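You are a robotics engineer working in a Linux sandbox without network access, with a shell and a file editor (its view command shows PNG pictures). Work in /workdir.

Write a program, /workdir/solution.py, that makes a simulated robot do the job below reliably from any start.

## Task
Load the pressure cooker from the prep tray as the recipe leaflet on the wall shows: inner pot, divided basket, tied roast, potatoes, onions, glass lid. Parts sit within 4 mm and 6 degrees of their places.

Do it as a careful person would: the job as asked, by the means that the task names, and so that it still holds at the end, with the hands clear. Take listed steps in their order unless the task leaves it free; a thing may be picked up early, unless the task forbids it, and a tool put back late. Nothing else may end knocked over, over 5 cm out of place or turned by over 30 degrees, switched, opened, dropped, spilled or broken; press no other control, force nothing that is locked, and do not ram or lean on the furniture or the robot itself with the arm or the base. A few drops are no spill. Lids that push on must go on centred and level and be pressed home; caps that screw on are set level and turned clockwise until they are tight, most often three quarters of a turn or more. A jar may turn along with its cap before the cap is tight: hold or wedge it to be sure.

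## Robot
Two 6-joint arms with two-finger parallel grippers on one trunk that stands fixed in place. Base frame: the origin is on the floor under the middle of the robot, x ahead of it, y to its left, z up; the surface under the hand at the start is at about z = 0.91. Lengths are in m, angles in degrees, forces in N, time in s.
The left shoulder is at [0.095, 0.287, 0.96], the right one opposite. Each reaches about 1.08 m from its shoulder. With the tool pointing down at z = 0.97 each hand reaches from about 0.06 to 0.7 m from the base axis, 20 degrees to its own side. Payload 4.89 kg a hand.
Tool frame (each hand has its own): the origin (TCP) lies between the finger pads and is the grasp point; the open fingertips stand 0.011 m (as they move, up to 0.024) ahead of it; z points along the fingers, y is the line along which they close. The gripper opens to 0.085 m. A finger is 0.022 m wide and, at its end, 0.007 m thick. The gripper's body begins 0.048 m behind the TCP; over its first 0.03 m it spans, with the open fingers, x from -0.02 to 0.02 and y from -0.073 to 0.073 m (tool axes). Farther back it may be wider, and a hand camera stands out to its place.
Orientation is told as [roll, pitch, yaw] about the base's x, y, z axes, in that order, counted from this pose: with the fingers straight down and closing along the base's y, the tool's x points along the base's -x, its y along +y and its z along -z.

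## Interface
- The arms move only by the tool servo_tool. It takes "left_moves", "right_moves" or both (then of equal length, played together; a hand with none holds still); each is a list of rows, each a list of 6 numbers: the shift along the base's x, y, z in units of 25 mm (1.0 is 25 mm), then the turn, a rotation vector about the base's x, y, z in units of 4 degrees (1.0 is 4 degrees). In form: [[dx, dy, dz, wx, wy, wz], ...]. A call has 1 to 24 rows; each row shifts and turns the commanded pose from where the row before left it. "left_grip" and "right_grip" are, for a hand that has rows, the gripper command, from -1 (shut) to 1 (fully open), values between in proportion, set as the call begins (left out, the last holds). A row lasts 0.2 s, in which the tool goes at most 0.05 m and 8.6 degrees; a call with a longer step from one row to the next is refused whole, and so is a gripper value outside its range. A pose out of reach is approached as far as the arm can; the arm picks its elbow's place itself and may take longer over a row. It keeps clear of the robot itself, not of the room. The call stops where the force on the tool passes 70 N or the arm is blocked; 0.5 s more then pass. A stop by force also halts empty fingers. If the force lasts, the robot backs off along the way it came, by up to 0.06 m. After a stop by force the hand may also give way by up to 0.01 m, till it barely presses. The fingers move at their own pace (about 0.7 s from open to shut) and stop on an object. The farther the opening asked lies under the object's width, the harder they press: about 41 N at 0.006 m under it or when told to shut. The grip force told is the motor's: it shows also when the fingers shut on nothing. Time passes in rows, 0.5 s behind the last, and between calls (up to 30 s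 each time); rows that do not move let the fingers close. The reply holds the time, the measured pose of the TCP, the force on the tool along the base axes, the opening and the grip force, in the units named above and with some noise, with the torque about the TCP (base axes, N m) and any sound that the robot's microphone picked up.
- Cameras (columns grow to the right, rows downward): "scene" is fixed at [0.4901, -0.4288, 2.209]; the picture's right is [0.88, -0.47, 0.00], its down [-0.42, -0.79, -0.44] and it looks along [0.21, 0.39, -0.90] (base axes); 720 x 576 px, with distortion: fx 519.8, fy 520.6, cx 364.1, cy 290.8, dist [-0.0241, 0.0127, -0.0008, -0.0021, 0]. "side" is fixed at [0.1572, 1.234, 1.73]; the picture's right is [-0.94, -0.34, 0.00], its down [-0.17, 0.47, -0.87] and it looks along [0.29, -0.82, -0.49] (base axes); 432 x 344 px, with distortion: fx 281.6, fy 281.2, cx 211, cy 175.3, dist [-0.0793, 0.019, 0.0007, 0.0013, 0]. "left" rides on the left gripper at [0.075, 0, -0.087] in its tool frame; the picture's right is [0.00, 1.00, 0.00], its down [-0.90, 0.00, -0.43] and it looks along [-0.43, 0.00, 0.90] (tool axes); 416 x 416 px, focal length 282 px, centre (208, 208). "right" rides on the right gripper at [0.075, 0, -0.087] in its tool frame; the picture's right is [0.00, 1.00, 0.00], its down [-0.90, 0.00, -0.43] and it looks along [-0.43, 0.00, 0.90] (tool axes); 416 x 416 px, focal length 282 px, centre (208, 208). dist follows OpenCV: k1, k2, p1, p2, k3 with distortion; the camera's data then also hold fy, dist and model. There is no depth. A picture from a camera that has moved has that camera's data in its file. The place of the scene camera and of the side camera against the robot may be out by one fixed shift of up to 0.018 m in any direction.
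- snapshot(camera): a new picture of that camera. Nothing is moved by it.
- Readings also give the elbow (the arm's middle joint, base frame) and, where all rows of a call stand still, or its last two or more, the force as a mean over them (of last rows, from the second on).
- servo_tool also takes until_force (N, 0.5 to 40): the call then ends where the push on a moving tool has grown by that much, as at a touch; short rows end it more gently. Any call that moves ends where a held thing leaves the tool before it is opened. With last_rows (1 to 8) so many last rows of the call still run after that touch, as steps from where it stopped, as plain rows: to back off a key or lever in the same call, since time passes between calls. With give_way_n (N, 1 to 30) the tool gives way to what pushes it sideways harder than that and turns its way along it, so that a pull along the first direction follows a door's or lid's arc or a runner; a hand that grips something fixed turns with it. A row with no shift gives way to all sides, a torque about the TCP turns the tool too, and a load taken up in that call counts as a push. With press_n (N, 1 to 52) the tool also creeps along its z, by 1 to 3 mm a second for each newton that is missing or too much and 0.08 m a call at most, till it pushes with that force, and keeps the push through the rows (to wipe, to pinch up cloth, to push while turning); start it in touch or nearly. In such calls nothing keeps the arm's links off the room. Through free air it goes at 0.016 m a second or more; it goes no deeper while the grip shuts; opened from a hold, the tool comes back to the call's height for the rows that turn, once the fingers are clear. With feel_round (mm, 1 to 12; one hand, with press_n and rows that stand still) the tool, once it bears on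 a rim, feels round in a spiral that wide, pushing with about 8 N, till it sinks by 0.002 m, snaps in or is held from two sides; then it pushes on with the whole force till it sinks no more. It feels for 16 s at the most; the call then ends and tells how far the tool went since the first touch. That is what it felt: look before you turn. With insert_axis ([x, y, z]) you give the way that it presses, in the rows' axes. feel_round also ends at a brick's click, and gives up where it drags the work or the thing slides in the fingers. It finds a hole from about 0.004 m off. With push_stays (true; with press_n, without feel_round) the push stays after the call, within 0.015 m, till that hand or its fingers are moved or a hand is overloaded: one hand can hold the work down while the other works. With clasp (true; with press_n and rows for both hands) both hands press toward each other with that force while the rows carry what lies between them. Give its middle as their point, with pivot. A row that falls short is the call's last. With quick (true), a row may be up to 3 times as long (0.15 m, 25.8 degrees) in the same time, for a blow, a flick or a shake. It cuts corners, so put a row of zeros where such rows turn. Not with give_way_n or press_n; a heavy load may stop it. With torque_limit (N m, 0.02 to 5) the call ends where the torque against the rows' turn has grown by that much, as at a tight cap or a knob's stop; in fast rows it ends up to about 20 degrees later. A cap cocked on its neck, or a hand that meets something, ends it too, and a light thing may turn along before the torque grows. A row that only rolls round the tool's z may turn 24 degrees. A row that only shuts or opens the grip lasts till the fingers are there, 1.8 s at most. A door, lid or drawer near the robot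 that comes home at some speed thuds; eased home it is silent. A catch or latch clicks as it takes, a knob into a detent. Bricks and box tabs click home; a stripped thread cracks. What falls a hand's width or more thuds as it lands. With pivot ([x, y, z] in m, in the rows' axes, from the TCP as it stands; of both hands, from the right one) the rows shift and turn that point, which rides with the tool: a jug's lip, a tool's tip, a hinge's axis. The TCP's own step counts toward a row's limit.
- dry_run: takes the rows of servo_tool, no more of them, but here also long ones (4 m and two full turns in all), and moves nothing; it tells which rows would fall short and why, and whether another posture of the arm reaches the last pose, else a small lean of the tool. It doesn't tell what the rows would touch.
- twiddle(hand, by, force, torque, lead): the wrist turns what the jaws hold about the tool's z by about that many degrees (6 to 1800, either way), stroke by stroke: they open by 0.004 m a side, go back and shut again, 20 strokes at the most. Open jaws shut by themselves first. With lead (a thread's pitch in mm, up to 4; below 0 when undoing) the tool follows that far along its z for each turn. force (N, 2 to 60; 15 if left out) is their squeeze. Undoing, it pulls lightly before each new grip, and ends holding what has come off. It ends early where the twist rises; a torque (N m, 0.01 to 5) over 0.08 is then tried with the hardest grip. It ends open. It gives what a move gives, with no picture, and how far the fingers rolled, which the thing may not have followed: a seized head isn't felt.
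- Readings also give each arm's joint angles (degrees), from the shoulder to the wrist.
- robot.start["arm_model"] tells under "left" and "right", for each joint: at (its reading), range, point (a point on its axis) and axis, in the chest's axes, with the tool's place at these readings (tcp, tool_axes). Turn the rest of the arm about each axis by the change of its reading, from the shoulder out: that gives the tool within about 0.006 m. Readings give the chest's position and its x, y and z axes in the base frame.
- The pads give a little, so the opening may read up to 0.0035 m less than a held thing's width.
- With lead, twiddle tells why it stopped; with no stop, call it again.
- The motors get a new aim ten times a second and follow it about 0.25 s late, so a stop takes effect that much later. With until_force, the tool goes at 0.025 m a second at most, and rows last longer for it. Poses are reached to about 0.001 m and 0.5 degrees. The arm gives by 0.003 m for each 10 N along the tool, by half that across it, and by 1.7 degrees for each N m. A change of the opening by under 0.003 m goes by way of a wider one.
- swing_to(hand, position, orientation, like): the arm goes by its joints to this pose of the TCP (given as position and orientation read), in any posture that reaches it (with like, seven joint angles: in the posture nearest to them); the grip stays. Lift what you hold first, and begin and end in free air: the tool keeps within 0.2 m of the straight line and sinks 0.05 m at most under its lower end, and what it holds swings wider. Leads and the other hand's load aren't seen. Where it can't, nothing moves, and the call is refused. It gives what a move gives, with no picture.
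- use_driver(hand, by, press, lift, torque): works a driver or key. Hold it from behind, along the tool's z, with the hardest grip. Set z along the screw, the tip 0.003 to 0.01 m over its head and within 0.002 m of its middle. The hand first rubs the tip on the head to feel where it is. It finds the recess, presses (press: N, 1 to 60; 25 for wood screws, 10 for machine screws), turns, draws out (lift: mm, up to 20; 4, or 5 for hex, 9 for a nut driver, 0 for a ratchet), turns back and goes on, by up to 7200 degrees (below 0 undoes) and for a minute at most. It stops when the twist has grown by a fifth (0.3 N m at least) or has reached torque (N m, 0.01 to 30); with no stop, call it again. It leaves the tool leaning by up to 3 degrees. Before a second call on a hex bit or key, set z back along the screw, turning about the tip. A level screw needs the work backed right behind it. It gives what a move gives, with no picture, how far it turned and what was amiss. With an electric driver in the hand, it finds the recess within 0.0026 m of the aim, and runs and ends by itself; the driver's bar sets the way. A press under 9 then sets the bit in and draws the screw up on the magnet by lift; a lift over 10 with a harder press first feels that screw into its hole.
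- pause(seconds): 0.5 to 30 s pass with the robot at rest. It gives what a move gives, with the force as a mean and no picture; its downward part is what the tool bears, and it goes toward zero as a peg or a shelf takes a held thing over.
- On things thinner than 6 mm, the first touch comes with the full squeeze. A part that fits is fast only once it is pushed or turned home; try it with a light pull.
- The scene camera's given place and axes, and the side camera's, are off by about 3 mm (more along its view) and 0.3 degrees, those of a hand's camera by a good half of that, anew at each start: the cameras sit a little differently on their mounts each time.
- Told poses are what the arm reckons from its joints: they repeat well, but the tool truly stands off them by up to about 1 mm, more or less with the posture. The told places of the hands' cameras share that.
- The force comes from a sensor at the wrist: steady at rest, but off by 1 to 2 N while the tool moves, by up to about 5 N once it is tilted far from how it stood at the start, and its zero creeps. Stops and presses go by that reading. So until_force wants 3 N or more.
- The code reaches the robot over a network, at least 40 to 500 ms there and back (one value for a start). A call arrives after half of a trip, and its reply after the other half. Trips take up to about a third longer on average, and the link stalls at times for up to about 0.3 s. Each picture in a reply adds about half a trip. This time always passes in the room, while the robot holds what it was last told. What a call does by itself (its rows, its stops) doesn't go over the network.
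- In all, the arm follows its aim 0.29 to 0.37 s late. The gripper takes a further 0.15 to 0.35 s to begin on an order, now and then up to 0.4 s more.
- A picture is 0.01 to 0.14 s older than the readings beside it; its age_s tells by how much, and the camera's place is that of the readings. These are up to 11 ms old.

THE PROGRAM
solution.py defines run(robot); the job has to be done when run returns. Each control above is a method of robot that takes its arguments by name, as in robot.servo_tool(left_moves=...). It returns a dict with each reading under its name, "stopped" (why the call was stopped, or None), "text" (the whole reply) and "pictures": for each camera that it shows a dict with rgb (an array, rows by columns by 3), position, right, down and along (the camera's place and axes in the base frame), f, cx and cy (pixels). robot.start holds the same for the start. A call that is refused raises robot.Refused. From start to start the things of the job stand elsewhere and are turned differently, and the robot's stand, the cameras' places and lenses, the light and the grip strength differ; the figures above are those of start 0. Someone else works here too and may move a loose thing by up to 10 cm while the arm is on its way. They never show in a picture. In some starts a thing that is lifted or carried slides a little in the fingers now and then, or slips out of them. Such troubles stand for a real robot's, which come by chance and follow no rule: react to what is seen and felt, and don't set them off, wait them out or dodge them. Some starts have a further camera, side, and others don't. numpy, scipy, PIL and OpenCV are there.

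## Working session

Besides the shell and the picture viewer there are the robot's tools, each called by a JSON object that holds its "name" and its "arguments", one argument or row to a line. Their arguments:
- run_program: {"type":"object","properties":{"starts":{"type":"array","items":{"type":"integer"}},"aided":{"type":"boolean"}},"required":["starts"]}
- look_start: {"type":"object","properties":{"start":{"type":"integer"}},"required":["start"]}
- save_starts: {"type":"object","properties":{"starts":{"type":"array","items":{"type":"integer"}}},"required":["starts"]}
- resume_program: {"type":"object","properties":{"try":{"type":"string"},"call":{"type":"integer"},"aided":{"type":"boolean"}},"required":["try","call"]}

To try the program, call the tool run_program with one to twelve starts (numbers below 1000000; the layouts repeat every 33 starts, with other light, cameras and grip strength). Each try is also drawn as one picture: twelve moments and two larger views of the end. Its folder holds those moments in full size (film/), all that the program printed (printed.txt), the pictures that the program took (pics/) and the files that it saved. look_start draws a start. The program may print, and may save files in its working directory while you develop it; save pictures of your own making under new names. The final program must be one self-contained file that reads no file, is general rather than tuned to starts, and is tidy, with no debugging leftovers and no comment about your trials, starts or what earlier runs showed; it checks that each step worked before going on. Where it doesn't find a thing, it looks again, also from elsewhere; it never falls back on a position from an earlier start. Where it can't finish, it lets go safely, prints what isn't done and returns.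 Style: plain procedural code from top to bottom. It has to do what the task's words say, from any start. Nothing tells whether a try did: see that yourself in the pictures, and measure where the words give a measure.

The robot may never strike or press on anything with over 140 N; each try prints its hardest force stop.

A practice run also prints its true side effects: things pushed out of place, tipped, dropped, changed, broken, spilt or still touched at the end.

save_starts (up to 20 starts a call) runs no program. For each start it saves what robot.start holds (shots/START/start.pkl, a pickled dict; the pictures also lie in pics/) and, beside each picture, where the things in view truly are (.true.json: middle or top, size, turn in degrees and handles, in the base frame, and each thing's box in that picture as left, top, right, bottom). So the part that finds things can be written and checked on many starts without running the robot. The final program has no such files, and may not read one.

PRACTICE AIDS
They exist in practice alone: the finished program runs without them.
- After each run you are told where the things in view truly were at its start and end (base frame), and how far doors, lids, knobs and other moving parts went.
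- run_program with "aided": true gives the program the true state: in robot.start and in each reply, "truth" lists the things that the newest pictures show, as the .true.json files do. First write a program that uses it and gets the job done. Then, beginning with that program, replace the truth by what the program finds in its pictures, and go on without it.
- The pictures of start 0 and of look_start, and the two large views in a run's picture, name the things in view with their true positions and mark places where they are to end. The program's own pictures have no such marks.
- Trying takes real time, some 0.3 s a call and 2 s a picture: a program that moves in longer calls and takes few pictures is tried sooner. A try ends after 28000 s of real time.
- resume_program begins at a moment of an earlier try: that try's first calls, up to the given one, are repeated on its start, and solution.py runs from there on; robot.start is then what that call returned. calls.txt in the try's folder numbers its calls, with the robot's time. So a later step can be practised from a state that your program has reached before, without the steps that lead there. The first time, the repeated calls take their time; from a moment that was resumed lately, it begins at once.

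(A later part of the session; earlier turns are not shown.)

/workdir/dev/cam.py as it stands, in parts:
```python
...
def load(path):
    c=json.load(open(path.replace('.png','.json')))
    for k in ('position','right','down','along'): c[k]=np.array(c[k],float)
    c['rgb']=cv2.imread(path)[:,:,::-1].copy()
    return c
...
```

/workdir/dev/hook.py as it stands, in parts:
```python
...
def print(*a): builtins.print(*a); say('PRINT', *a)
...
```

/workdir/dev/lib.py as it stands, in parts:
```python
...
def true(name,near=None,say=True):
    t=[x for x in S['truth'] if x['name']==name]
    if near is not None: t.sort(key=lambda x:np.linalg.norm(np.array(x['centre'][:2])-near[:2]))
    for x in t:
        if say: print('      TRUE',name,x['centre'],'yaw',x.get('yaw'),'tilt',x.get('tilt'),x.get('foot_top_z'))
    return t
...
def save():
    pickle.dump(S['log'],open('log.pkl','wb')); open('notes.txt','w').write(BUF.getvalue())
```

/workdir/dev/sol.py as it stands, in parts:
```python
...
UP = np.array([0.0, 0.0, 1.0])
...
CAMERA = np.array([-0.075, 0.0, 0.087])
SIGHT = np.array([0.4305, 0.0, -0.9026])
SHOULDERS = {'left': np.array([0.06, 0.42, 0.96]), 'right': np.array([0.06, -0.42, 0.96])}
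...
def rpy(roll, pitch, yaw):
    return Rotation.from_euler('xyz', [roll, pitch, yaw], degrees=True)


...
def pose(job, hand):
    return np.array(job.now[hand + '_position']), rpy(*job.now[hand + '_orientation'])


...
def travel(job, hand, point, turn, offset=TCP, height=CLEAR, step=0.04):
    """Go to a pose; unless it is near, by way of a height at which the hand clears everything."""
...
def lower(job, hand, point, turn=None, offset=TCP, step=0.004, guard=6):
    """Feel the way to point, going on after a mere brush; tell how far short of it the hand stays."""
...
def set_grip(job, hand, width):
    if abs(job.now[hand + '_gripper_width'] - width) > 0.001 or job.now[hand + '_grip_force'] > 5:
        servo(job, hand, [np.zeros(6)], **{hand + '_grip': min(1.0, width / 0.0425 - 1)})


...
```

```bash
cd /workdir && cat dev/hook.py; cat dev/n.sh; cat dev/h2.py; ls dev runs
```

```text
# ======== dev hook (logging only)
import builtins, inspect, io, pickle, traceback, time
np.set_printoptions(precision=1, suppress=True, linewidth=220)
BUF = io.StringIO(); LOG = []; H = SimpleNamespace(calls=0, truth=[], job=None, c=None)
def say(*a): builtins.print(*a, file=BUF)
def print(*a): builtins.print(*a); say('PRINT', *a)
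TRUE = {'cooker': ('pressure cooker', .121), 'inner pot': ('inner pot', .083), 'basket': ('roasting basket', -.065), 'divider': ('basket divider', -.041),
        'roast': ('tied roast', 0), 'potato': ('red potato', 0), 'onion': ('white onion', 0), 'lid': ('glass lid', -.0245)}
def callers(n=3):
    f = [s.function for s in inspect.stack(0) if not s.function.startswith(('_', '<')) and s.function not in ('callers', 'run', 'work_at')]
    f = f[:next((i for i, x in enumerate(f) if x not in globals()), len(f))]
    return '<'.join(f[:n])
class Spy:
    def __init__(s, r): s.r = r; s.start = r.start; s.Refused = r.Refused
    def __getattr__(s, k):
        def _f(**kw):
            H.calls += 1; out = getattr(s.r, k)(**kw)
            if k == 'snapshot':
                t = out.get('truth', []); H.truth = t if isinstance(t, list) else t['things']; cam = kw['camera']; j = H.job
                LOG.append(dict(tag=callers(5), call=H.calls, cam=cam, pic=dict(out['pictures'][cam]), truth=H.truth, now={a: b for a, b in j.now.items() if a not in ('pictures', 'truth', 'arm_model')}, mount=j.mounts.get(cam), counter=j.counter.get(cam)))
                for x in H.truth:
                    if x['name'] == 'pressure cooker' and H.c is None: H.c = at(x['centre'], 0)
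            return out
        return _f
def mm(v): return str(np.round(np.array(v) * 1000, 1).tolist()).replace(' ', '')
def _wrap(name, after):
    f = globals()[name]
    def _g(*a, **k):
        try: out = f(*a, **k)
        except Mishap as e:
            if name == 'servo': say('   #%d MISHAP' % H.calls, callers(), str(e)[:60], _state(a[0], a[1]))
            raise
        after(out, *a, **k); return out
    globals()[name] = _g
def _state(j, h):
    r = j.now; return 't%.0f p%s o%s F%s w%.4f g%.0f %s' % (r['time_s'], mm(r[h + '_position'] - (H.c if H.c is not None else 0)), r[h + '_orientation'], r[h + '_force'], r[h + '_gripper_width'], r[h + '_grip_force'], [l for l in r['text'].split('\n') if 'hud' in l or 'ound:' in l] or '')
def _fit(out, model, views, *a, **k):
    c = callers()
    if c.startswith('search'): return
    th = [t for t in (COOKER, POT, BASKET, DIVIDER, ROAST, POTATO, ONION, LID) if t.model is model or t is POT and model is HELD_POT or t is LID and model[0] is LID.model[1]]
    if th: _report(c, th[0], out, ' last %.2f' % match(model, views[-1:], out.place, out.turn)[0] if len(views) > 1 else '')
def _report(c, th, out, extra=''):
    n, dz = TRUE[th.name]; t = sorted([x for x in H.truth if x['name'] == n], key=lambda x: gap(x['centre'], out.place))
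    s = '   #%d %s %s score %.2f%s' % (H.calls, c, th.name, out.score, extra)
    if t:
        t = t[0]; s += ' err %s' % mm(out.place - t['centre'] - dz * UP) + (' yaw %.1f' % axis_yaw(out.yaw - t['yaw'] - (0 if th is ROAST else 90)) if len(th.twists) > 2 else '')
        s += ' TRUE %s y%d t%d' % (mm(np.array(t['centre']) - (H.c if H.c is not None else 0)), t['yaw'], t['tilt'])
    say(s)
_wrap('refine', _fit)
_wrap('look_closely', lambda out, j, h, th, g: _report('close ' + h, th, out) if out else say('   #%d close: no' % H.calls, th.name, g.round(2).tolist()))
_wrap('servo', lambda out, j, h, *a, **k: out and say('   #%d touch' % H.calls, callers(), _state(j, h)))
_wrap('squeeze', lambda out, j, th: say('   #%d shut' % H.calls, _state(j, j.hand)))
_wrap('survey', lambda out, j: say('#%d survey' % H.calls, {k: [p[:2].round(2).tolist() for p in v] for k, v in j.leads.items()}, {k: mm(v) for k, v in j.mounts.items()}))
_wrap('free_yaw', lambda out, *a: say('   yaw', out))
_release = release
def release(job, *a): say('   #%d release' % H.calls, callers(), _state(job, job.hand)); _release(job, *a)
_work_at, _survey, _run = work_at, survey, run
def work_at(job, name, *a): say('#%d STEP' % H.calls, name, 't%.0f' % job.now['time_s']); return _work_at(job, name, *a)
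def survey(job): H.job = job; _survey(job)
def run(robot):
    try: _run(Spy(robot))
    except Exception: print(traceback.format_exc())
    finally: pickle.dump(LOG, open('log.pkl', 'wb')); open('notes.txt', 'w').write(BUF.getvalue())
#!/bin/bash
# n.sh RUN from-step to-step
sed -n "/STEP $2/,/STEP ${3:-zzz}/p" /workdir/runs/$1/notes.txt | grep -v "survey {" | sed 's/release release</rel /; s/touch move</touch /; s/, /,/g; s/^  *//' | cut -c1-${W:-150}
import sys; sys.path.insert(0,'/workdir/dev')
from lm import *
from st import hand
import sol; from sol import *
import os
np.set_printoptions(precision=1,suppress=True,linewidth=200)
MOUNT=pickle.load(open('/workdir/dev/mounts.pkl','rb'))
WID={'survey':.085,'panel':.085,'cooker':.085,'pot':.085,'pot pre':.04,'pot placed':.085,'basket':.085,'basket pre':.035,'basket placed':.085,'divider':.085,'divider pre':.03,'divider placed':.085,'roast':.085,'roast pre':.085,'roast placed':.085,'veg':.085,'veg pre':.062,'veg placed':.085,'lid':.085,'lid pre':.065,'lid placed':.085}
def V(e):
    p,R=hand(e['pic'])
    if 'mount' in e: v=make_view(e['pic'],p,R,e['now'][e['cam']+'_gripper_width'],e['mount'],e['counter'])
    else: v=make_view(e['pic'],p,R,WID.get(e['tag'],{'basket':.008,'divider':.008,'roast':.056,'veg':.045,'lid':.045}.get(e['tag'].split()[0],0.013)),np.array(MOUNT.get((e['run'],e['cam']),np.zeros(3))),np.zeros(3))
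    v.rgb=e['pic']['rgb']; return v
TRUE = {'cooker': ('pressure cooker', .121), 'inner pot': ('inner pot', .083), 'basket': ('roasting basket', -.065), 'divider': ('basket divider', -.041),
        'roast': ('tied roast', 0), 'potato': ('red potato', 0), 'onion': ('white onion', 0), 'lid': ('glass lid', -.0245)}
def T(e,th):
    n,dz=TRUE[th.name]
    return [SimpleNamespace(place=np.array(x['centre'])+dz*UP,yaw=axis_yaw(x['yaw']+(0 if th is ROAST else 90)),turn=rpy(0,0,axis_yaw(x['yaw']+(0 if th is ROAST else 90))),tilt=x['tilt'],raw=x) for x in e['truth'] if x['name']==n]
def draw(v,model,place,turn,sc=2,crop=None,g=0.7,im=None):
    if im is None: im=cv2.resize((255*(v.rgb/255.)**g*(0.6+0.4*v.free[...,None])).astype(np.uint8),None,fx=sc,fy=sc,interpolation=cv2.INTER_CUBIC)
    A=[]
    for part in model:
        u,n=trace(part,v,place[None],turn.as_matrix()[None]); A.append(u[0])
        for q in u[0]: cv2.circle(im,(int((q[0]+.5)*sc*4),int((q[1]+.5)*sc*4)),4,(0,255,0),-1,shift=2)
    if crop:
        A=np.vstack(A); c=np.clip(((A.max(0)+A.min(0))/2*sc).astype(int),crop//2,416*sc-crop//2); im=im[c[1]-crop//2:c[1]+crop//2,c[0]-crop//2:c[0]+crop//2]
    return im
dev:
base.py
cam.py
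clear.py
e1.py
e2.py
e3.py
e4.py
griprect.py
h.py
h2.py
hook.py
job1.py
job2.py
kin.py
leaf.py
leaf2.py
lib.py
lm.py
meas.py
models.py
mont.py
mounts.pkl
n.sh
ov.py
shape.py
sol.py
st.py
t1.py
t10.py
t11.py
t12.py
t13.py
t14.py
t15.py
t16.py
t17.py
t18.py
t19.py
t2.py
t3.py
t4.py
t5.py
t6.py
t7.py
t8.py
t9.py
tmp_map.py
vegstat.py
vis.py

runs:
003_start4
004_start0
005_start0
006_start0
007_start0
008_start10
009_start0
010_start1
010_start2
010_start3
010_start5
010_start6
010_start7
011_start1
011_start10
011_start13
011_start17
011_start21
011_start24
011_start27
011_start3
011_start31
011_start4
011_start6
011_start8
012_start8
013_start0
013_start13
013_start21
013_start24
013_start3
013_start8
014_start0
014_start21
014_start3
014_start6
015_start0
015_start21
015_start3
015_start6
016_start0
016_start21
016_start3
016_start6
```

```bash
cd /workdir && W=190 dev/n.sh 016_start3 'roast'; echo ======; W=190 dev/n.sh 016_start21 'roast'
```

```text
#181 STEP roast t434
#184 close left roast score 0.86 err [-0.9,-1.3,0.0] yaw -0.1 TRUE [-315.0,-241.0,942.0] y2 t0
#186 grasp<put_roast roast score 0.80 last 0.74 err [-0.9,-1.3,0.0] yaw -0.1 TRUE [-315.0,-241.0,942.0] y2 t0
#191 shut t455 p[-352.3,-243.4,956.3] o[-0.3,0.0,2.1] F[0.6,0.0,4.1] w0.0560 g18 
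#197 put_roast roast score 0.50 err [0.9,-0.5,-5.0] yaw -0.6 TRUE [3.0,1.0,1170.0] y-1 t0
#199 rel put_roast t478 p[-35.9,2.4,1093.0] o[0.2,0.0,-2.1] F[0.0,-0.5,-3.1] w0.0555 g17 
#207 see_basket<roast_placed basket score 0.91 err [-0.6,-0.4,0.0] yaw 0.7 TRUE [3.0,1.0,1065.0] y88 t0
#207 roast_placed roast score 0.31 err [-1.2,-0.3,0.0] yaw -1.3 TRUE [-1.0,1.0,1042.0] y0 t0
#207 STEP first potato t491
#210 close left potato score 1.09 err [-0.0,-0.7,-1.0] TRUE [-360.0,-326.0,935.0] y-90 t0
yaw 0
#213 grasp<put_vegetable potato score 1.08 last 1.11 err [0.2,-0.3,-1.0] TRUE [-360.0,-326.0,935.0] y-90 t0
#216 shut t510 p[-361.9,-327.2,950.2] o[3.7,-7.2,-0.1] F[1.0,-0.2,1.2] w0.0452 g29 
#222 rel put_vegetable t531 p[24.3,-61.8,1073.6] o[4.1,-7.2,-71.5] F[0.2,-0.5,0.8] w0.0452 g29 
#230 see_basket<vegetable_placed basket score 0.86 err [-0.6,-1.1,0.0] yaw -1.1 TRUE [3.0,1.0,1065.0] y88 t0
#230 vegetable_placed potato score 0.65 err [-0.6,-0.8,0.0] TRUE [24.0,-64.0,1035.0] y-161 t0
#230 vegetable_placed potato score 0.10 err [-55.0,-8.8,0.0] TRUE [24.0,-64.0,1035.0] y-161 t0
#230 STEP second potato t548
#235 close right potato score 0.87 err [-1.8,-0.0,3.0] TRUE [-241.0,-536.0,931.0] y-32 t0
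yaw 0
#238 grasp<fetch<put_vegetable potato score 0.83 last 0.79 err [-2.0,0.2,3.0] TRUE [-241.0,-536.0,931.0] y-32 t0
#241 shut t571 p[-242.7,-536.0,950.2] o[0.1,-0.1,0.0] F[0.1,1.0,-0.4] w0.0440 g28 
#246 touch lower<fetch t585 p[-315.8,-243.4,954.3] o[0.1,-0.2,0.0] F[0.4,0.0,0.1] w0.0440 g29 
#247 touch lower<fetch t586 p[-315.8,-243.4,954.3] o[0.2,-0.2,0.0] F[0.7,0.4,-0.1] w0.0440 g29 
#247 rel fetch<put_vegetable t586 p[-315.8,-243.4,954.3] o[0.2,-0.2,0.0] F[0.7,0.4,-0.1] w0.0440 g29 
#256 close left potato score 0.96 err [-0.4,-0.7,-1.0] TRUE [-314.0,-242.0,935.0] y-32 t0
yaw 0
#259 grasp<put_vegetable potato score 0.94 last 0.94 err [0.1,-0.7,-1.0] TRUE [-314.0,-242.0,935.0] y-32 t0
#262 shut t621 p[-316.2,-241.5,950.6] o[-4.1,-7.0,0.0] F[0.7,-1.0,0.2] w0.0444 g29 
#267 rel put_vegetable t641 p[-23.5,-59.2,1073.3] o[-3.9,-7.2,-113.0] F[0.7,-0.7,0.4] w0.0444 g29 
#275 see_basket<vegetable_placed basket score 0.86 err [-0.6,-1.1,0.0] yaw -0.8 TRUE [3.0,1.0,1065.0] y88 t0
#275 vegetable_placed potato score 0.71 err [-0.4,-1.4,0.0] TRUE [26.0,-64.0,1035.0] y-160 t0
#275 vegetable_placed potato score 0.71 err [0.4,-1.1,0.0] TRUE [-31.0,-58.0,1035.0] y-145 t0
#275 STEP first onion t659
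#281 close right onion score 1.19 err [-0.0,-1.1,-1.0] TRUE [-270.0,-325.0,936.0] y-90 t0
yaw 60
#284 grasp<fetch<put_vegetable onion score 1.15 last 1.15 err [0.2,-0.7,-1.0] TRUE [-270.0,-325.0,936.0] y-90 t0
#287 shut t688 p[-269.2,-325.0,951.0] o[0.1,0.0,60.3] F[0.3,0.0,-0.5] w0.0456 g28 
#292 rel fetch<put_vegetable t701 p[-315.9,-243.6,952.8] o[0.1,0.4,0.0] F[0.3,0.5,-1.1] w0.0456 g29 
#301 close left onion score 1.13 err [-0.9,-0.7,-1.0] TRUE [-317.0,-243.0,936.0] y-150 t0
yaw 0
#304 grasp<put_vegetable onion score 1.10 last 1.18 err [0.1,-0.8,-1.0] TRUE [-317.0,-243.0,936.0] y-150 t0
#307 shut t736 p[-318.3,-242.2,951.5] o[-3.9,-7.1,-0.4] F[0.8,-0.5,0.0] w0.0452 g29 
#313 rel put_vegetable t757 p[28.7,60.3,1073.4] o[-3.9,-7.1,66.9] F[1.3,0.0,0.1] w0.0452 g29 
#321 see_basket<vegetable_placed basket score 0.94 err [-0.8,-0.7,0.0] yaw 0.4 TRUE [3.0,1.0,1065.0] y88 t0
#321 vegetable_placed onion score 0.84 err [0.3,0.2,0.0] TRUE [31.0,60.0,1036.0] y-83 t0
#321 vegetable_placed onion score 0.32 err [-47.8,-1.5,0.0] TRUE [31.0,60.0,1036.0] y-83 t0
#321 STEP second onion t774
#326 close right onion score 1.19 err [-0.6,-1.4,-1.0] TRUE [-269.0,-393.0,936.0] y-20 t0
yaw 0
#329 grasp<fetch<put_vegetable onion score 1.21 last 1.24 err [-0.6,-1.3,-1.0] TRUE [-269.0,-393.0,936.0] y-20 t0
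#332 shut t799 p[-269.4,-394.7,951.5] o[0.4,-0.2,-0.2] F[0.2,0.5,-0.5] w0.0436 g29 
#337 rel fetch<put_vegetable t811 p[-316.3,-243.6,952.6] o[0.3,-0.1,-0.2] F[0.0,0.8,-1.2] w0.0436 g28 
#346 close left onion score 1.13 err [-0.6,-1.2,-1.0] TRUE [-316.0,-243.0,936.0] y-20 t0
yaw 0
#349 grasp<put_vegetable onion score 1.06 last 1.08 err [-0.0,-0.8,-1.0] TRUE [-316.0,-243.0,936.0] y-20 t0
#352 shut t846 p[-317.4,-244.8,952.2] o[3.6,-7.2,-0.2] F[0.6,-0.2,3.0] w0.0436 g28 
#358 rel put_vegetable t866 p[-19.3,62.9,1074.2] o[3.8,-7.0,108.4] F[1.0,0.6,0.6] w0.0436 g29 
#366 see_basket<vegetable_placed basket score 0.92 err [-0.8,-0.6,0.0] yaw 0.8 TRUE [3.0,1.0,1065.0] y88 t0
#366 vegetable_placed onion score 0.80 err [0.5,0.2,0.0] TRUE [31.0,60.0,1036.0] y-83 t0
#366 vegetable_placed onion score 0.67 err [0.4,0.2,0.0] TRUE [-23.0,66.0,1036.0] y86 t0
#366 STEP lid t885
#368 see_pot<pot_placed<put_lid inner pot score 1.34 err [0.3,-1.4,-0.0] TRUE [-1.0,0.0,1078.0] y-81 t0
#371 close left lid score 1.13 err [0.4,-0.7,-0.5] TRUE [-11.0,296.0,935.0] y-90 t0
#374 grasp<put_lid lid score 1.06 last 1.04 err [1.6,-0.1,-0.5] TRUE [-11.0,296.0,935.0] y-90 t0
#377 shut t905 p[-16.5,291.8,961.7] o[0.0,-25.1,24.6] F[0.0,-0.3,1.9] w0.0448 g28 
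#383 touch lower<put_lid t925 p[-7.2,-3.7,1212.5] o[-0.3,-25.1,23.9] F[0.3,-0.3,-2.7] w0.0448 g28 
#384 touch lower<put_lid t926 p[-7.1,-4.4,1212.4] o[-0.5,-25.0,24.1] F[0.8,-0.8,-3.4] w0.0448 g28 
#384 rel put_lid t926 p[-7.1,-4.4,1212.4] o[-0.5,-25.0,24.1] F[0.8,-0.8,-3.4] w0.0448 g28 
#390 lid_placed lid score 1.14 err [2.2,-0.4,-2.5] TRUE [-1.0,-2.0,1184.0] y-91 t2
PRINT The cooker is loaded.
======
#237 STEP roast t560
#240 close left roast score 0.83 err [-0.6,1.1,0.0] yaw -0.6 TRUE [-300.0,-273.0,942.0] y2 t0
#242 grasp<put_roast roast score 0.75 last 0.68 err [-0.6,0.9,0.0] yaw -0.5 TRUE [-300.0,-273.0,942.0] y2 t0
#245 shut t578 p[-337.7,-273.4,955.8] o[0.1,0.0,1.4] F[0.0,-0.1,1.2] w0.0560 g18 
#251 put_roast roast score 0.27 err [2.2,0.3,4.2] yaw -0.2 TRUE [-1.0,1.0,1158.0] y-3 t19
#253 rel put_roast t600 p[-40.4,4.1,1092.0] o[0.4,0.1,-2.7] F[0.9,-0.3,-3.6] w0.0557 g17 
#261 see_basket<roast_placed basket score 0.94 err [0.0,1.2,0.0] yaw 0.0 TRUE [-1.0,0.0,1065.0] y-93 t0
#261 roast_placed roast score 0.33 err [-1.0,-0.3,0.0] yaw -3.0 TRUE [-11.0,2.0,1042.0] y0 t0
#261 STEP first potato t612
#264 close left potato score 1.11 err [0.5,0.5,-1.0] TRUE [-345.0,-357.0,935.0] y-90 t0
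yaw 0
#267 grasp<put_vegetable potato score 1.11 last 1.12 err [0.5,0.8,-1.0] TRUE [-345.0,-357.0,935.0] y-90 t0
#270 shut t631 p[-346.6,-356.9,949.3] o[3.9,-7.0,0.2] F[0.4,-1.1,-0.4] w0.0451 g39 
#276 rel put_vegetable t652 p[18.9,-61.1,1073.9] o[3.9,-7.0,-73.0] F[0.8,-0.4,-0.4] w0.0451 g39 
#284 see_basket<vegetable_placed basket score 0.85 err [0.3,0.8,0.0] yaw 0.3 TRUE [-1.0,0.0,1065.0] y-93 t0
#284 vegetable_placed potato score 0.65 err [0.1,2.1,0.0] TRUE [17.0,-64.0,1035.0] y-167 t0
#284 vegetable_placed potato score 0.08 err [-35.2,4.2,0.0] TRUE [17.0,-64.0,1035.0] y-167 t0
#284 STEP second potato t668
#289 close right potato score 0.81 err [-1.1,-0.2,3.0] TRUE [-346.0,-536.0,931.0] y-68 t150
yaw 15
#292 grasp<fetch<put_vegetable potato score 0.79 last 0.76 err [-1.1,-0.2,3.0] TRUE [-346.0,-536.0,931.0] y-68 t150
#295 shut t691 p[-346.7,-535.5,950.1] o[0.1,0.0,14.9] F[-0.6,0.8,-0.2] w0.0456 g39 
#300 touch lower<fetch t704 p[-300.0,-271.5,953.9] o[0.0,0.2,-0.2] F[-0.5,0.5,0.5] w0.0456 g40 
#301 touch lower<fetch t706 p[-300.0,-271.7,953.9] o[0.0,0.2,-0.2] F[-0.7,0.8,0.6] w0.0456 g40 
#301 rel fetch<put_vegetable t706 p[-300.0,-271.7,953.9] o[0.0,0.2,-0.2] F[-0.7,0.8,0.6] w0.0456 g40 
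#310 close left potato score 1.03 err [0.8,0.9,-1.0] TRUE [-299.0,-272.0,935.0] y-83 t150
yaw -15
#313 grasp<put_vegetable potato score 0.99 last 0.99 err [1.2,0.5,-1.0] TRUE [-299.0,-272.0,935.0] y-83 t150
#316 shut t740 p[-299.8,-269.8,950.1] o[-3.9,-6.8,-15.0] F[0.6,-0.4,0.5] w0.0445 g40 
#321 rel put_vegetable t759 p[-27.0,-58.8,1073.8] o[-4.1,-7.4,-112.5] F[0.7,-0.3,0.1] w0.0445 g39 
#329 see_basket<vegetable_placed basket score 0.81 err [-0.1,0.8,0.0] yaw -0.7 TRUE [-1.0,0.0,1065.0] y-93 t0
#329 vegetable_placed potato score 0.72 err [-0.1,1.1,0.0] TRUE [19.0,-65.0,1035.0] y-165 t0
#329 vegetable_placed potato score 0.77 err [-0.2,-0.0,-1.0] TRUE [-40.0,-56.0,1036.0] y170 t156
#329 STEP first onion t778
#335 close right onion score 0.95 err [-0.2,-0.1,-1.0] TRUE [-255.0,-357.0,936.0] y-90 t0
yaw -60
#338 grasp<fetch<put_vegetable onion score 0.87 last 0.80 err [-0.1,-0.4,-1.0] TRUE [-255.0,-357.0,936.0] y-90 t0
#341 shut t806 p[-255.0,-357.1,951.2] o[0.0,-0.1,-60.0] F[-0.4,0.6,0.5] w0.0440 g40 
#346 rel fetch<put_vegetable t818 p[-300.3,-271.9,951.7] o[0.2,-0.1,-0.2] F[-0.7,0.2,-0.3] w0.0440 g40 
#355 close left onion score 1.16 err [-0.1,0.7,-1.0] TRUE [-300.0,-272.0,936.0] y-30 t0
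yaw -15
#358 grasp<put_vegetable onion score 0.57 last -0.01 err [21.9,75.6,-1.0] TRUE [-322.0,-347.0,936.0] y-33 t0
PRINT first onion: the onion is no longer where it was seen
#358 rel let_go t846 p[-308.0,-263.9,1010.8] o[-4.1,-6.6,-14.8] F[1.1,-0.8,0.1] w0.0624 g0 
#365 close left onion score 1.14 err [-0.1,1.1,-1.0] TRUE [-322.0,-347.0,936.0] y-33 t0
yaw -15
#368 grasp<put_vegetable onion score 1.14 last 1.18 err [0.3,1.1,-1.0] TRUE [-322.0,-347.0,936.0] y-33 t0
#371 shut t870 p[-323.1,-345.2,950.9] o[-4.0,-7.0,-15.0] F[0.9,-0.4,-0.1] w0.0435 g40 
#377 rel put_vegetable t891 p[26.6,60.7,1073.8] o[-4.2,-6.9,66.4] F[0.6,-0.6,-0.6] w0.0435 g40 
#385 see_basket<vegetable_placed basket score 0.88 err [0.0,1.0,0.0] yaw 0.2 TRUE [-1.0,0.0,1065.0] y-93 t0
#385 vegetable_placed onion score 0.98 err [0.9,-0.2,0.0] TRUE [33.0,62.0,1036.0] y50 t0
#385 vegetable_placed onion score 0.25 err [-45.7,0.4,0.0] TRUE [33.0,62.0,1036.0] y50 t0
#385 STEP second onion t908
#390 close right onion score 0.84 err [0.5,-0.3,-1.0] TRUE [-255.0,-425.0,936.0] y-20 t0
yaw 0
#393 grasp<fetch<put_vegetable onion score 0.84 last 0.85 err [0.1,-0.1,-1.0] TRUE [-255.0,-425.0,936.0] y-20 t0
#396 shut t933 p[-254.7,-424.9,951.1] o[0.1,0.0,0.1] F[-0.8,1.3,-0.1] w0.0435 g39 
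#401 rel fetch<put_vegetable t945 p[-300.2,-271.6,951.6] o[0.0,0.2,0.1] F[-1.2,1.2,-0.5] w0.0435 g40 
#410 close left onion score 1.08 err [-0.4,1.2,-1.0] TRUE [-300.0,-272.0,936.0] y-20 t0
yaw 0
#413 grasp<put_vegetable onion score 1.08 last 1.13 err [0.2,1.3,-1.0] TRUE [-300.0,-272.0,936.0] y-20 t0
#416 shut t979 p[-301.1,-271.3,951.7] o[4.1,-7.0,0.2] F[0.5,-0.7,2.0] w0.0435 g39 
#422 rel put_vegetable t1000 p[-21.9,63.6,1074.4] o[3.9,-7.0,107.3] F[0.6,-0.7,-0.6] w0.0435 g40 
#430 see_basket<vegetable_placed basket score 0.89 err [-0.5,1.3,0.0] yaw 0.2 TRUE [-1.0,0.0,1065.0] y-93 t0
#430 vegetable_placed onion score 0.94 err [0.9,0.4,0.0] TRUE [33.0,62.0,1036.0] y50 t0
#430 vegetable_placed onion score 0.68 err [0.3,1.4,0.0] TRUE [-27.0,65.0,1036.0] y86 t0
#430 STEP lid t1018
#432 see_pot<pot_placed<put_lid inner pot score 1.15 err [0.7,1.3,-0.0] TRUE [-5.0,-1.0,1078.0] y-81 t0
#439 rel slide<pot_placed t1035 p[-111.8,1.0,1178.9] o[-0.6,0.2,90.3] F[-1.7,-2.7,-3.4] w0.0136 g39 
#445 see_pot<pot_placed<put_lid inner pot score 1.19 err [0.2,1.4,-0.0] TRUE [0.0,1.0,1078.0] y-81 t0
#448 close left lid score 1.08 err [-1.4,0.8,-0.5] TRUE [-11.0,296.0,935.0] y-90 t0
#451 grasp<put_lid lid score 0.98 last 0.89 err [-0.9,1.0,-0.5] TRUE [-11.0,296.0,935.0] y-90 t0
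#454 shut t1064 p[-18.1,294.3,961.4] o[-0.1,-24.9,25.0] F[-1.3,-1.6,0.6] w0.0448 g39 
#460 touch lower<put_lid t1084 p[-6.9,-1.1,1211.6] o[-0.4,-25.6,24.1] F[-0.6,-1.1,-3.0] w0.0448 g39 
#461 touch lower<put_lid t1085 p[-6.8,-1.0,1211.7] o[-0.3,-25.3,24.1] F[-0.9,-1.0,-3.5] w0.0448 g39 
#461 rel put_lid t1085 p[-6.8,-1.0,1211.7] o[-0.3,-25.3,24.1] F[-0.9,-1.0,-3.5] w0.0448 g39 
#467 lid_placed lid score 1.27 err [1.4,1.0,-3.5] TRUE [1.0,1.0,1185.0] y-91 t1
PRINT The cooker is loaded.
```

```bash
cd /workdir && ls runs/016_start3 runs/016_start3/film | head -50; cat runs/016_start3/printed.txt; ls shots | head -40; cat start0/pics/000_scene.true.json 2>/dev/null | head -c 3000
```

```text
runs/016_start3:
calls.txt
film
film.png
log.pkl
notes.txt
pics
printed.txt
solution.py

runs/016_start3/film:
00_0s.png
01_54s.png
02_82s.png
03_124s.png
04_176s.png
05_224s.png
06_313s.png
07_392s.png
08_553s.png
09_759s.png
10_844s.png
11_942s.png
The cooker is loaded.
0
1
10
11
12
13
14
15
16
17
18
19
2
20
21
22
23
24
25
26
27
28
29
3
30
31
32
4
5
6
7
8
9
```

View /workdir/runs/016_start3/film.png

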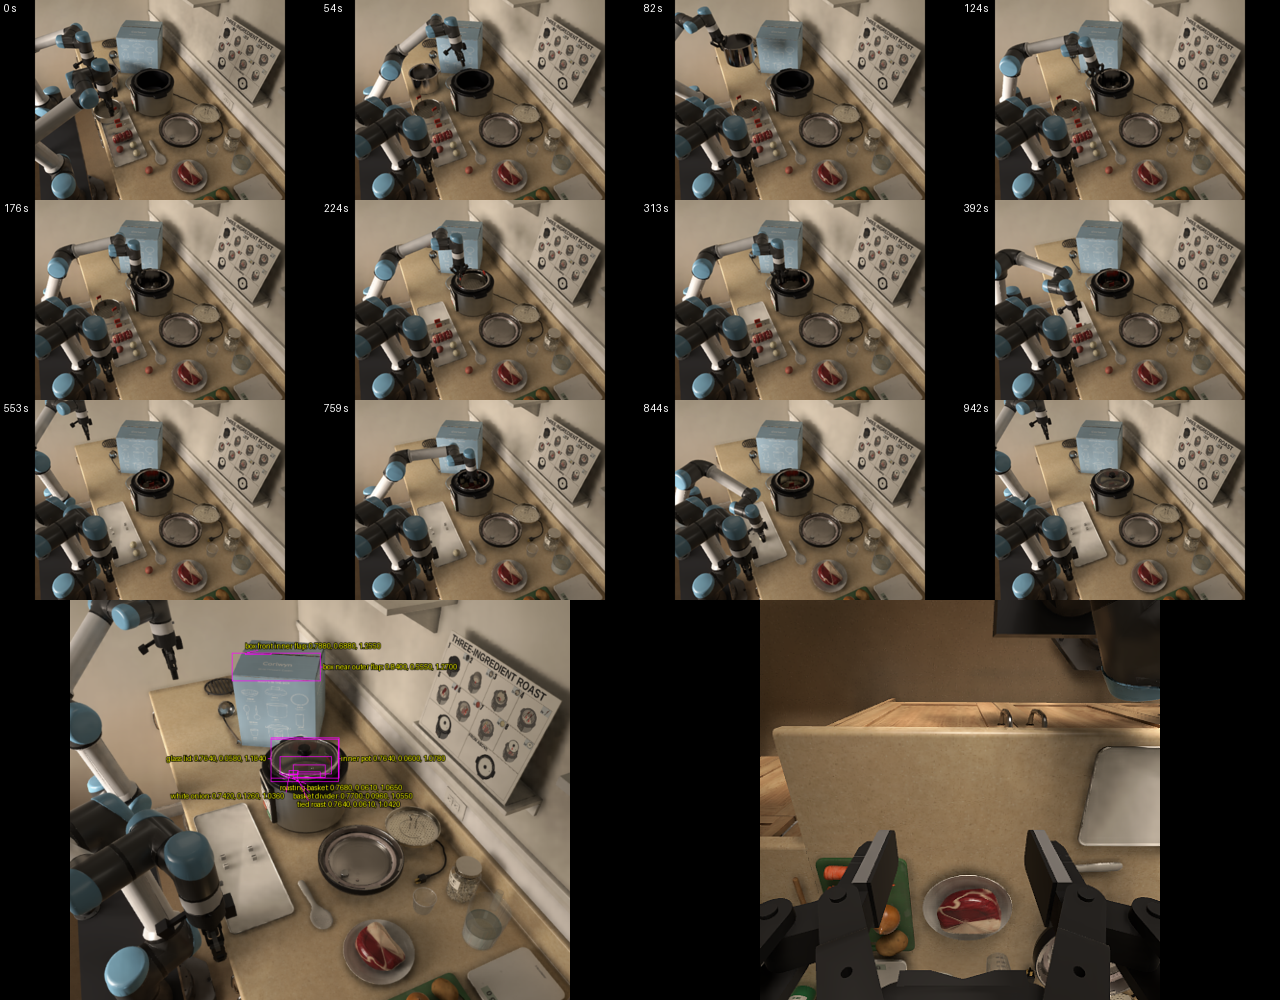

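```bash
cd /workdir && ls shots/3 shots/3/pics; python3 -c "
import json
d=json.load(open('shots/3/pics/000_scene.true.json'))
t=d if isinstance(d,list) else d['things']
for x in t: print({k:v for k,v in x.items() if k!='box'})
print([k for k in d] if isinstance(d,dict) else '')
"; tail -30 runs/016_start3/calls.txt
```

```text
shots/3:
pics
start.pkl

shots/3/pics:
000_left.json
000_left.png
000_left.true.json
000_right.json
000_right.png
000_right.true.json
000_scene.json
000_scene.png
000_scene.true.json
000_side.json
000_side.png
000_side.true.json
{'name': 'inner pot', 'centre': [0.48, 0.415, 0.992], 'size': [0.242, 0.242, 0.165], 'yaw': -82.0, 'tilt': 0, 'foot_top_z': [0.91, 1.075]}
{'name': 'roasting basket', 'centre': [0.418, 0.085, 0.979], 'size': [0.196, 0.196, 0.13], 'yaw': 24.0, 'tilt': 0, 'foot_top_z': [0.914, 1.044]}
{'name': 'basket divider', 'centre': [0.45, -0.063, 0.955], 'size': [0.008, 0.169, 0.082], 'yaw': -90.0, 'tilt': 0, 'foot_top_z': [0.914, 0.996]}
{'name': 'basket divider', 'centre': [0.45, -0.108, 0.955], 'size': [0.008, 0.169, 0.082], 'yaw': -90.0, 'tilt': 0, 'foot_top_z': [0.914, 0.996]}
{'name': 'tied roast', 'centre': [0.45, -0.181, 0.942], 'size': [0.135, 0.059, 0.056], 'yaw': 2.0, 'tilt': 0, 'foot_top_z': [0.914, 0.97]}
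{'name': 'red potato', 'centre': [0.405, -0.266, 0.935], 'size': [0.046, 0.046, 0.042], 'yaw': -90.0, 'tilt': 0, 'foot_top_z': [0.914, 0.956]}
{'name': 'white onion', 'centre': [0.495, -0.265, 0.936], 'size': [0.046, 0.046, 0.045], 'yaw': -90.0, 'tilt': 0, 'foot_top_z': [0.914, 0.959]}
{'name': 'red potato', 'centre': [0.524, -0.476, 0.931], 'size': [0.046, 0.046, 0.042], 'yaw': -32.0, 'tilt': 0, 'foot_top_z': [0.91, 0.952]}
{'name': 'white onion', 'centre': [0.496, -0.333, 0.936], 'size': [0.046, 0.046, 0.045], 'yaw': -20.0, 'tilt': 0, 'foot_top_z': [0.914, 0.959]}
{'name': 'glass lid', 'centre': [0.754, 0.356, 0.935], 'size': [0.244, 0.244, 0.049], 'yaw': -90.0, 'tilt': 0, 'foot_top_z': [0.91, 0.959], 'handles': [[0.754, 0.356, 0.954]]}
{'name': 'minus key', 'centre': [0.61, 0.109, 1.068], 'handles': [[0.608, 0.11, 1.068]], 'moves': 'slides', 'axis': [1.0, -0.03, 0.0], 'now': -0.0, 'shut_open': [0.0, 0.002]}
{'name': 'plus key', 'centre': [0.607, 0.022, 1.068], 'handles': [[0.605, 0.022, 1.068]], 'moves': 'slides', 'axis': [1.0, -0.03, 0.0], 'now': -0.0, 'shut_open': [0.0, 0.002]}
{'name': 'rice key', 'centre': [0.61, 0.101, 1.022], 'handles': [[0.608, 0.102, 1.022]], 'moves': 'slides', 'axis': [1.0, -0.03, 0.0], 'now': -0.0, 'shut_open': [0.0, 0.002]}
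{'name': 'meat key', 'centre': [0.608, 0.066, 1.022], 'handles': [[0.606, 0.066, 1.022]], 'moves': 'slides', 'axis': [1.0, -0.03, 0.0], 'now': -0.0, 'shut_open': [0.0, 0.002]}
{'name': 'steam key', 'centre': [0.607, 0.03, 1.022], 'handles': [[0.605, 0.03, 1.022]], 'moves': 'slides', 'axis': [1.0, -0.03, 0.0], 'now': -0.0, 'shut_open': [0.0, 0.002]}
{'name': 'sear key', 'centre': [0.61, 0.101, 0.993], 'handles': [[0.608, 0.102, 0.993]], 'moves': 'slides', 'axis': [1.0, -0.03, 0.0], 'now': -0.0, 'shut_open': [0.0, 0.002]}
['time_s', 'things']
362 878.9 s servo_tool
363 880.6 s servo_tool
364 882.4 s servo_tool
365 882.6 s snapshot
366 885.1 s servo_tool
367 887.5 s servo_tool
368 887.7 s snapshot
369 891.2 s servo_tool
370 893.1 s servo_tool
371 893.4 s snapshot
372 895.9 s servo_tool
373 897.6 s servo_tool
374 897.8 s snapshot
375 899.6 s servo_tool
376 902.7 s servo_tool
377 905.2 s servo_tool
378 907.3 s servo_tool
379 908.6 s servo_tool
380 911.6 s servo_tool
381 915.7 s servo_tool
382 921.0 s servo_tool
383 924.6 s servo_tool
384 926.2 s servo_tool
385 927.9 s servo_tool
386 930.4 s servo_tool
387 931.9 s servo_tool
388 934.4 s servo_tool
389 935.9 s servo_tool
390 936.2 s snapshot
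391 941.7 s servo_tool
```

```bash
cd /workdir && ls start0 start0/pics; python3 -c "
from PIL import Image
im=Image.open('start0/pics/000_scene.png'); print(im.size)
im=im.crop((100,80,620,520)).resize((1300,1100),Image.LANCZOS); im.save('view/a.png')"; ls view; cat dev/clear.py
```

```text
start0:
pics

start0/pics:
000_left.json
000_left.png
000_right.json
000_right.png
000_scene.json
000_scene.png
000_side.json
000_side.png
(720, 576)
a.png
b.png
c.png
d.png
e.png
m0.png
m1.png
m2.png
p6.png
p7.png
import numpy as np
from scipy.spatial.transform import Rotation as Rot
rpy=lambda r,p,y:Rot.from_euler('xyz',[r,p,y],degrees=True)
def box(x,y,z,s=0.004):
    g=[np.linspace(a,b,max(2,int(abs(b-a)/s)+1)) for a,b in (x,y,z)]
    P=np.stack(np.meshgrid(*g,indexing='ij'),-1); m=np.ones(P.shape[:3],bool); m[1:-1,1:-1,1:-1]=0
    return P[m]
def link(a,b,hx,r):
    out=[]
    for t in np.linspace(0,1,12):
        c=np.array(a)*(1-t)+np.array(b)*t
        for x in (-hx,0,hx):
            for q in np.arange(0,6.28,0.785): out.append([x,c[0]+r*np.cos(q),c[1]+r*np.sin(q)])
    return np.array(out)
def tip(w): return 0.024-0.0572*(1-np.cos(np.arcsin((w/2-0.005)/0.0572)))
def gripper(w):
    a=w/2; t=-tip(w)
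    F=np.vstack([box((-.011,.011),(a,a+.007),(t,t+.038)),box((-.011,.011),(a,a+.0135),(t+.007,t+.04)),
       link((a+.008,t+.047),(a+.025,t+.051),0.014,0.006),link((a+.025,t+.051),(0.057+0.24*a,0.0615+0.55*a),0.007,0.006),link((a+.0075,t+.047),(0.0127,0.08),0.0185,0.005),link((0.057+0.24*a,0.0615+0.55*a),(0.03,0.085),0.009,0.006)])
    th=np.arange(0,6.28,0.2); base=np.vstack([np.c_[0.0375*np.cos(th),0.0375*np.sin(th),np.full(len(th),z)] for z in (0.1,0.115,0.13,0.15,0.17)])
    cam=rpy(0,-25.5,0).apply(box((-.0125,.0125),(-.0175,.0175),(-.0125,.0125),0.008))+[-0.081,0,0.098]
    return np.vstack([F,F*[1,-1,1],box((-.015,.015),(-.03,.03),(.048,.1),0.01),base,cam,box((.028,.055),(-.018,.018),(.082,.12),0.008)])
def dbox(P,c,h):
    d=np.abs(P-c)-h; return np.linalg.norm(np.maximum(d,0),axis=-1)+np.minimum(d.max(-1),0)
def scene(P,others=(),roast=True,div=True):
    A=np.abs(P); A[...,2]=P[...,2]; r=np.hypot(P[...,0],P[...,1]); Q=np.stack([r,P[...,2]],-1)
    D={'wall':dbox(Q,np.array([0.096,1.0]),np.array([0.002,0.069])),'pot':dbox(Q,np.array([0.138,1.0]),np.array([0.03,0.161])),
       'grip':dbox(A,np.array([0.0905,0,1.09]),np.array([0.004,0.019,0.04])),'guide':dbox(A,np.array([0.085,0.035,1.0]),np.array([0.007,0.007,0.063]))}
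    if div: D.update(plate=dbox(A,np.array([0,0.035,1.0]),np.array([0.0845,0.0015,0.07])),tab=dbox(A,np.array([0,0.035,1.082]),np.array([0.02,0.004,0.014])))
    if roast: D['roast']=dbox(P,np.array([0,0,1.042]),np.array([0.0495,0.0115,0.01]))-0.018
    for i,o in enumerate(others): D['veg%d'%i]=np.linalg.norm(P-o,axis=-1)-0.023
    return {k:v.min() for k,v in D.items()}
if __name__=='__main__':
    G=np.vstack([gripper(0.045),gripper(0.052)])
    for name,others in (('first',[]),('second',[np.array([-0.026,0.063,1.036])])):
        res=[]
        for yaw in range(20,161,10):
            for pit in (-12,-8,-4,0,4):
                for roll in (-20,-10,-5,0,5,10):
                    R=rpy(roll,pit,yaw); W=R.apply(G+[0,0,0.016])+[0.026,0.063,1.036]
                    best=None
                    for h in np.arange(0.06,-0.001,-0.003):
                        d=scene(W+[0,0,h],others)
                        if min(d.values())<0.002: break
                        best=h
                    if best is not None: res.append((round(best,3),yaw,pit,roll,min(d,key=d.get)))
        res.sort(); print(name,res[:22])
```

View /workdir/view/a.png

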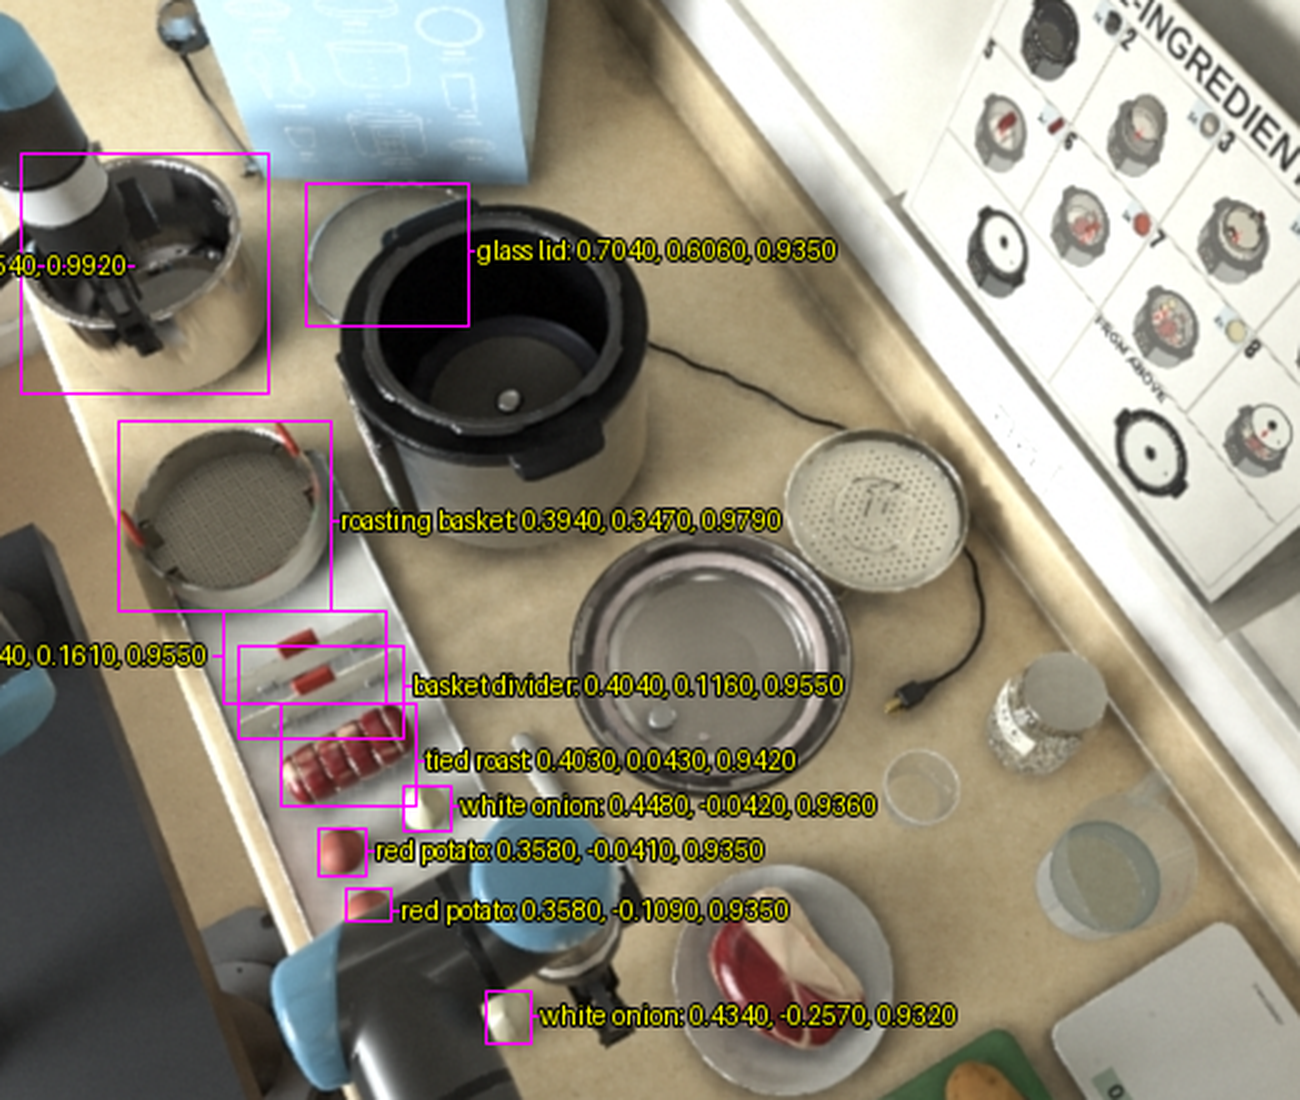

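```bash
cd /workdir && cat > dev/x1.py <<'EOF'

def run(robot):
    from PIL import Image
    job = SimpleNamespace(robot=robot, now=robot.start, hand='left', hold=None, surveys=0, leads={}, cooker=None,
                          turns={hand: rpy(*robot.start[hand + '_orientation']) for hand in SHOULDERS}, mounts={}, counter={})
    def rep(tag):
        out = robot.snapshot(camera='right'); t = out['truth']; t = t if isinstance(t, list) else t['things']
        Image.fromarray(out['pictures']['right']['rgb']).save(tag + '.png')
        r = job.now
        print(tag, r['left_position'], r['left_orientation'], r['left_force'], r['left_torque'], [(x['name'], x['centre'], x['tilt'], x.get('foot_top_z')) for x in t if x['name'] in ('glass lid', 'inner pot')])
    c = np.array([0.764, 0.06, 1.175])
    travel(job, 'right', c, rpy(0, 3 - 64.5, 70), CAMERA + 0.3 * SIGHT, height=1.25)
    rep('a')
    tcp, turn = pose(job, 'left')
    lower(job, 'left', tcp - 0.045 * UP, step=0.003, guard=8)
    rep('b')
    job.now = robot.servo_tool(left_moves=[[0] * 6] * 8, press_n=10, insert_axis=[0, 0, -1]); print(job.now['text'][:600])
    rep('c')
    job.now = robot.servo_tool(left_moves=[[0] * 6] * 8, press_n=15, insert_axis=[0, 0, -1], feel_round=5); print(job.now['text'][:600])
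    rep('d')
    set_grip(job, 'left', 0.065)
    rep('e')
EOF
cat dev/sol.py dev/x1.py > solution.py
```

```text
(no output)
```

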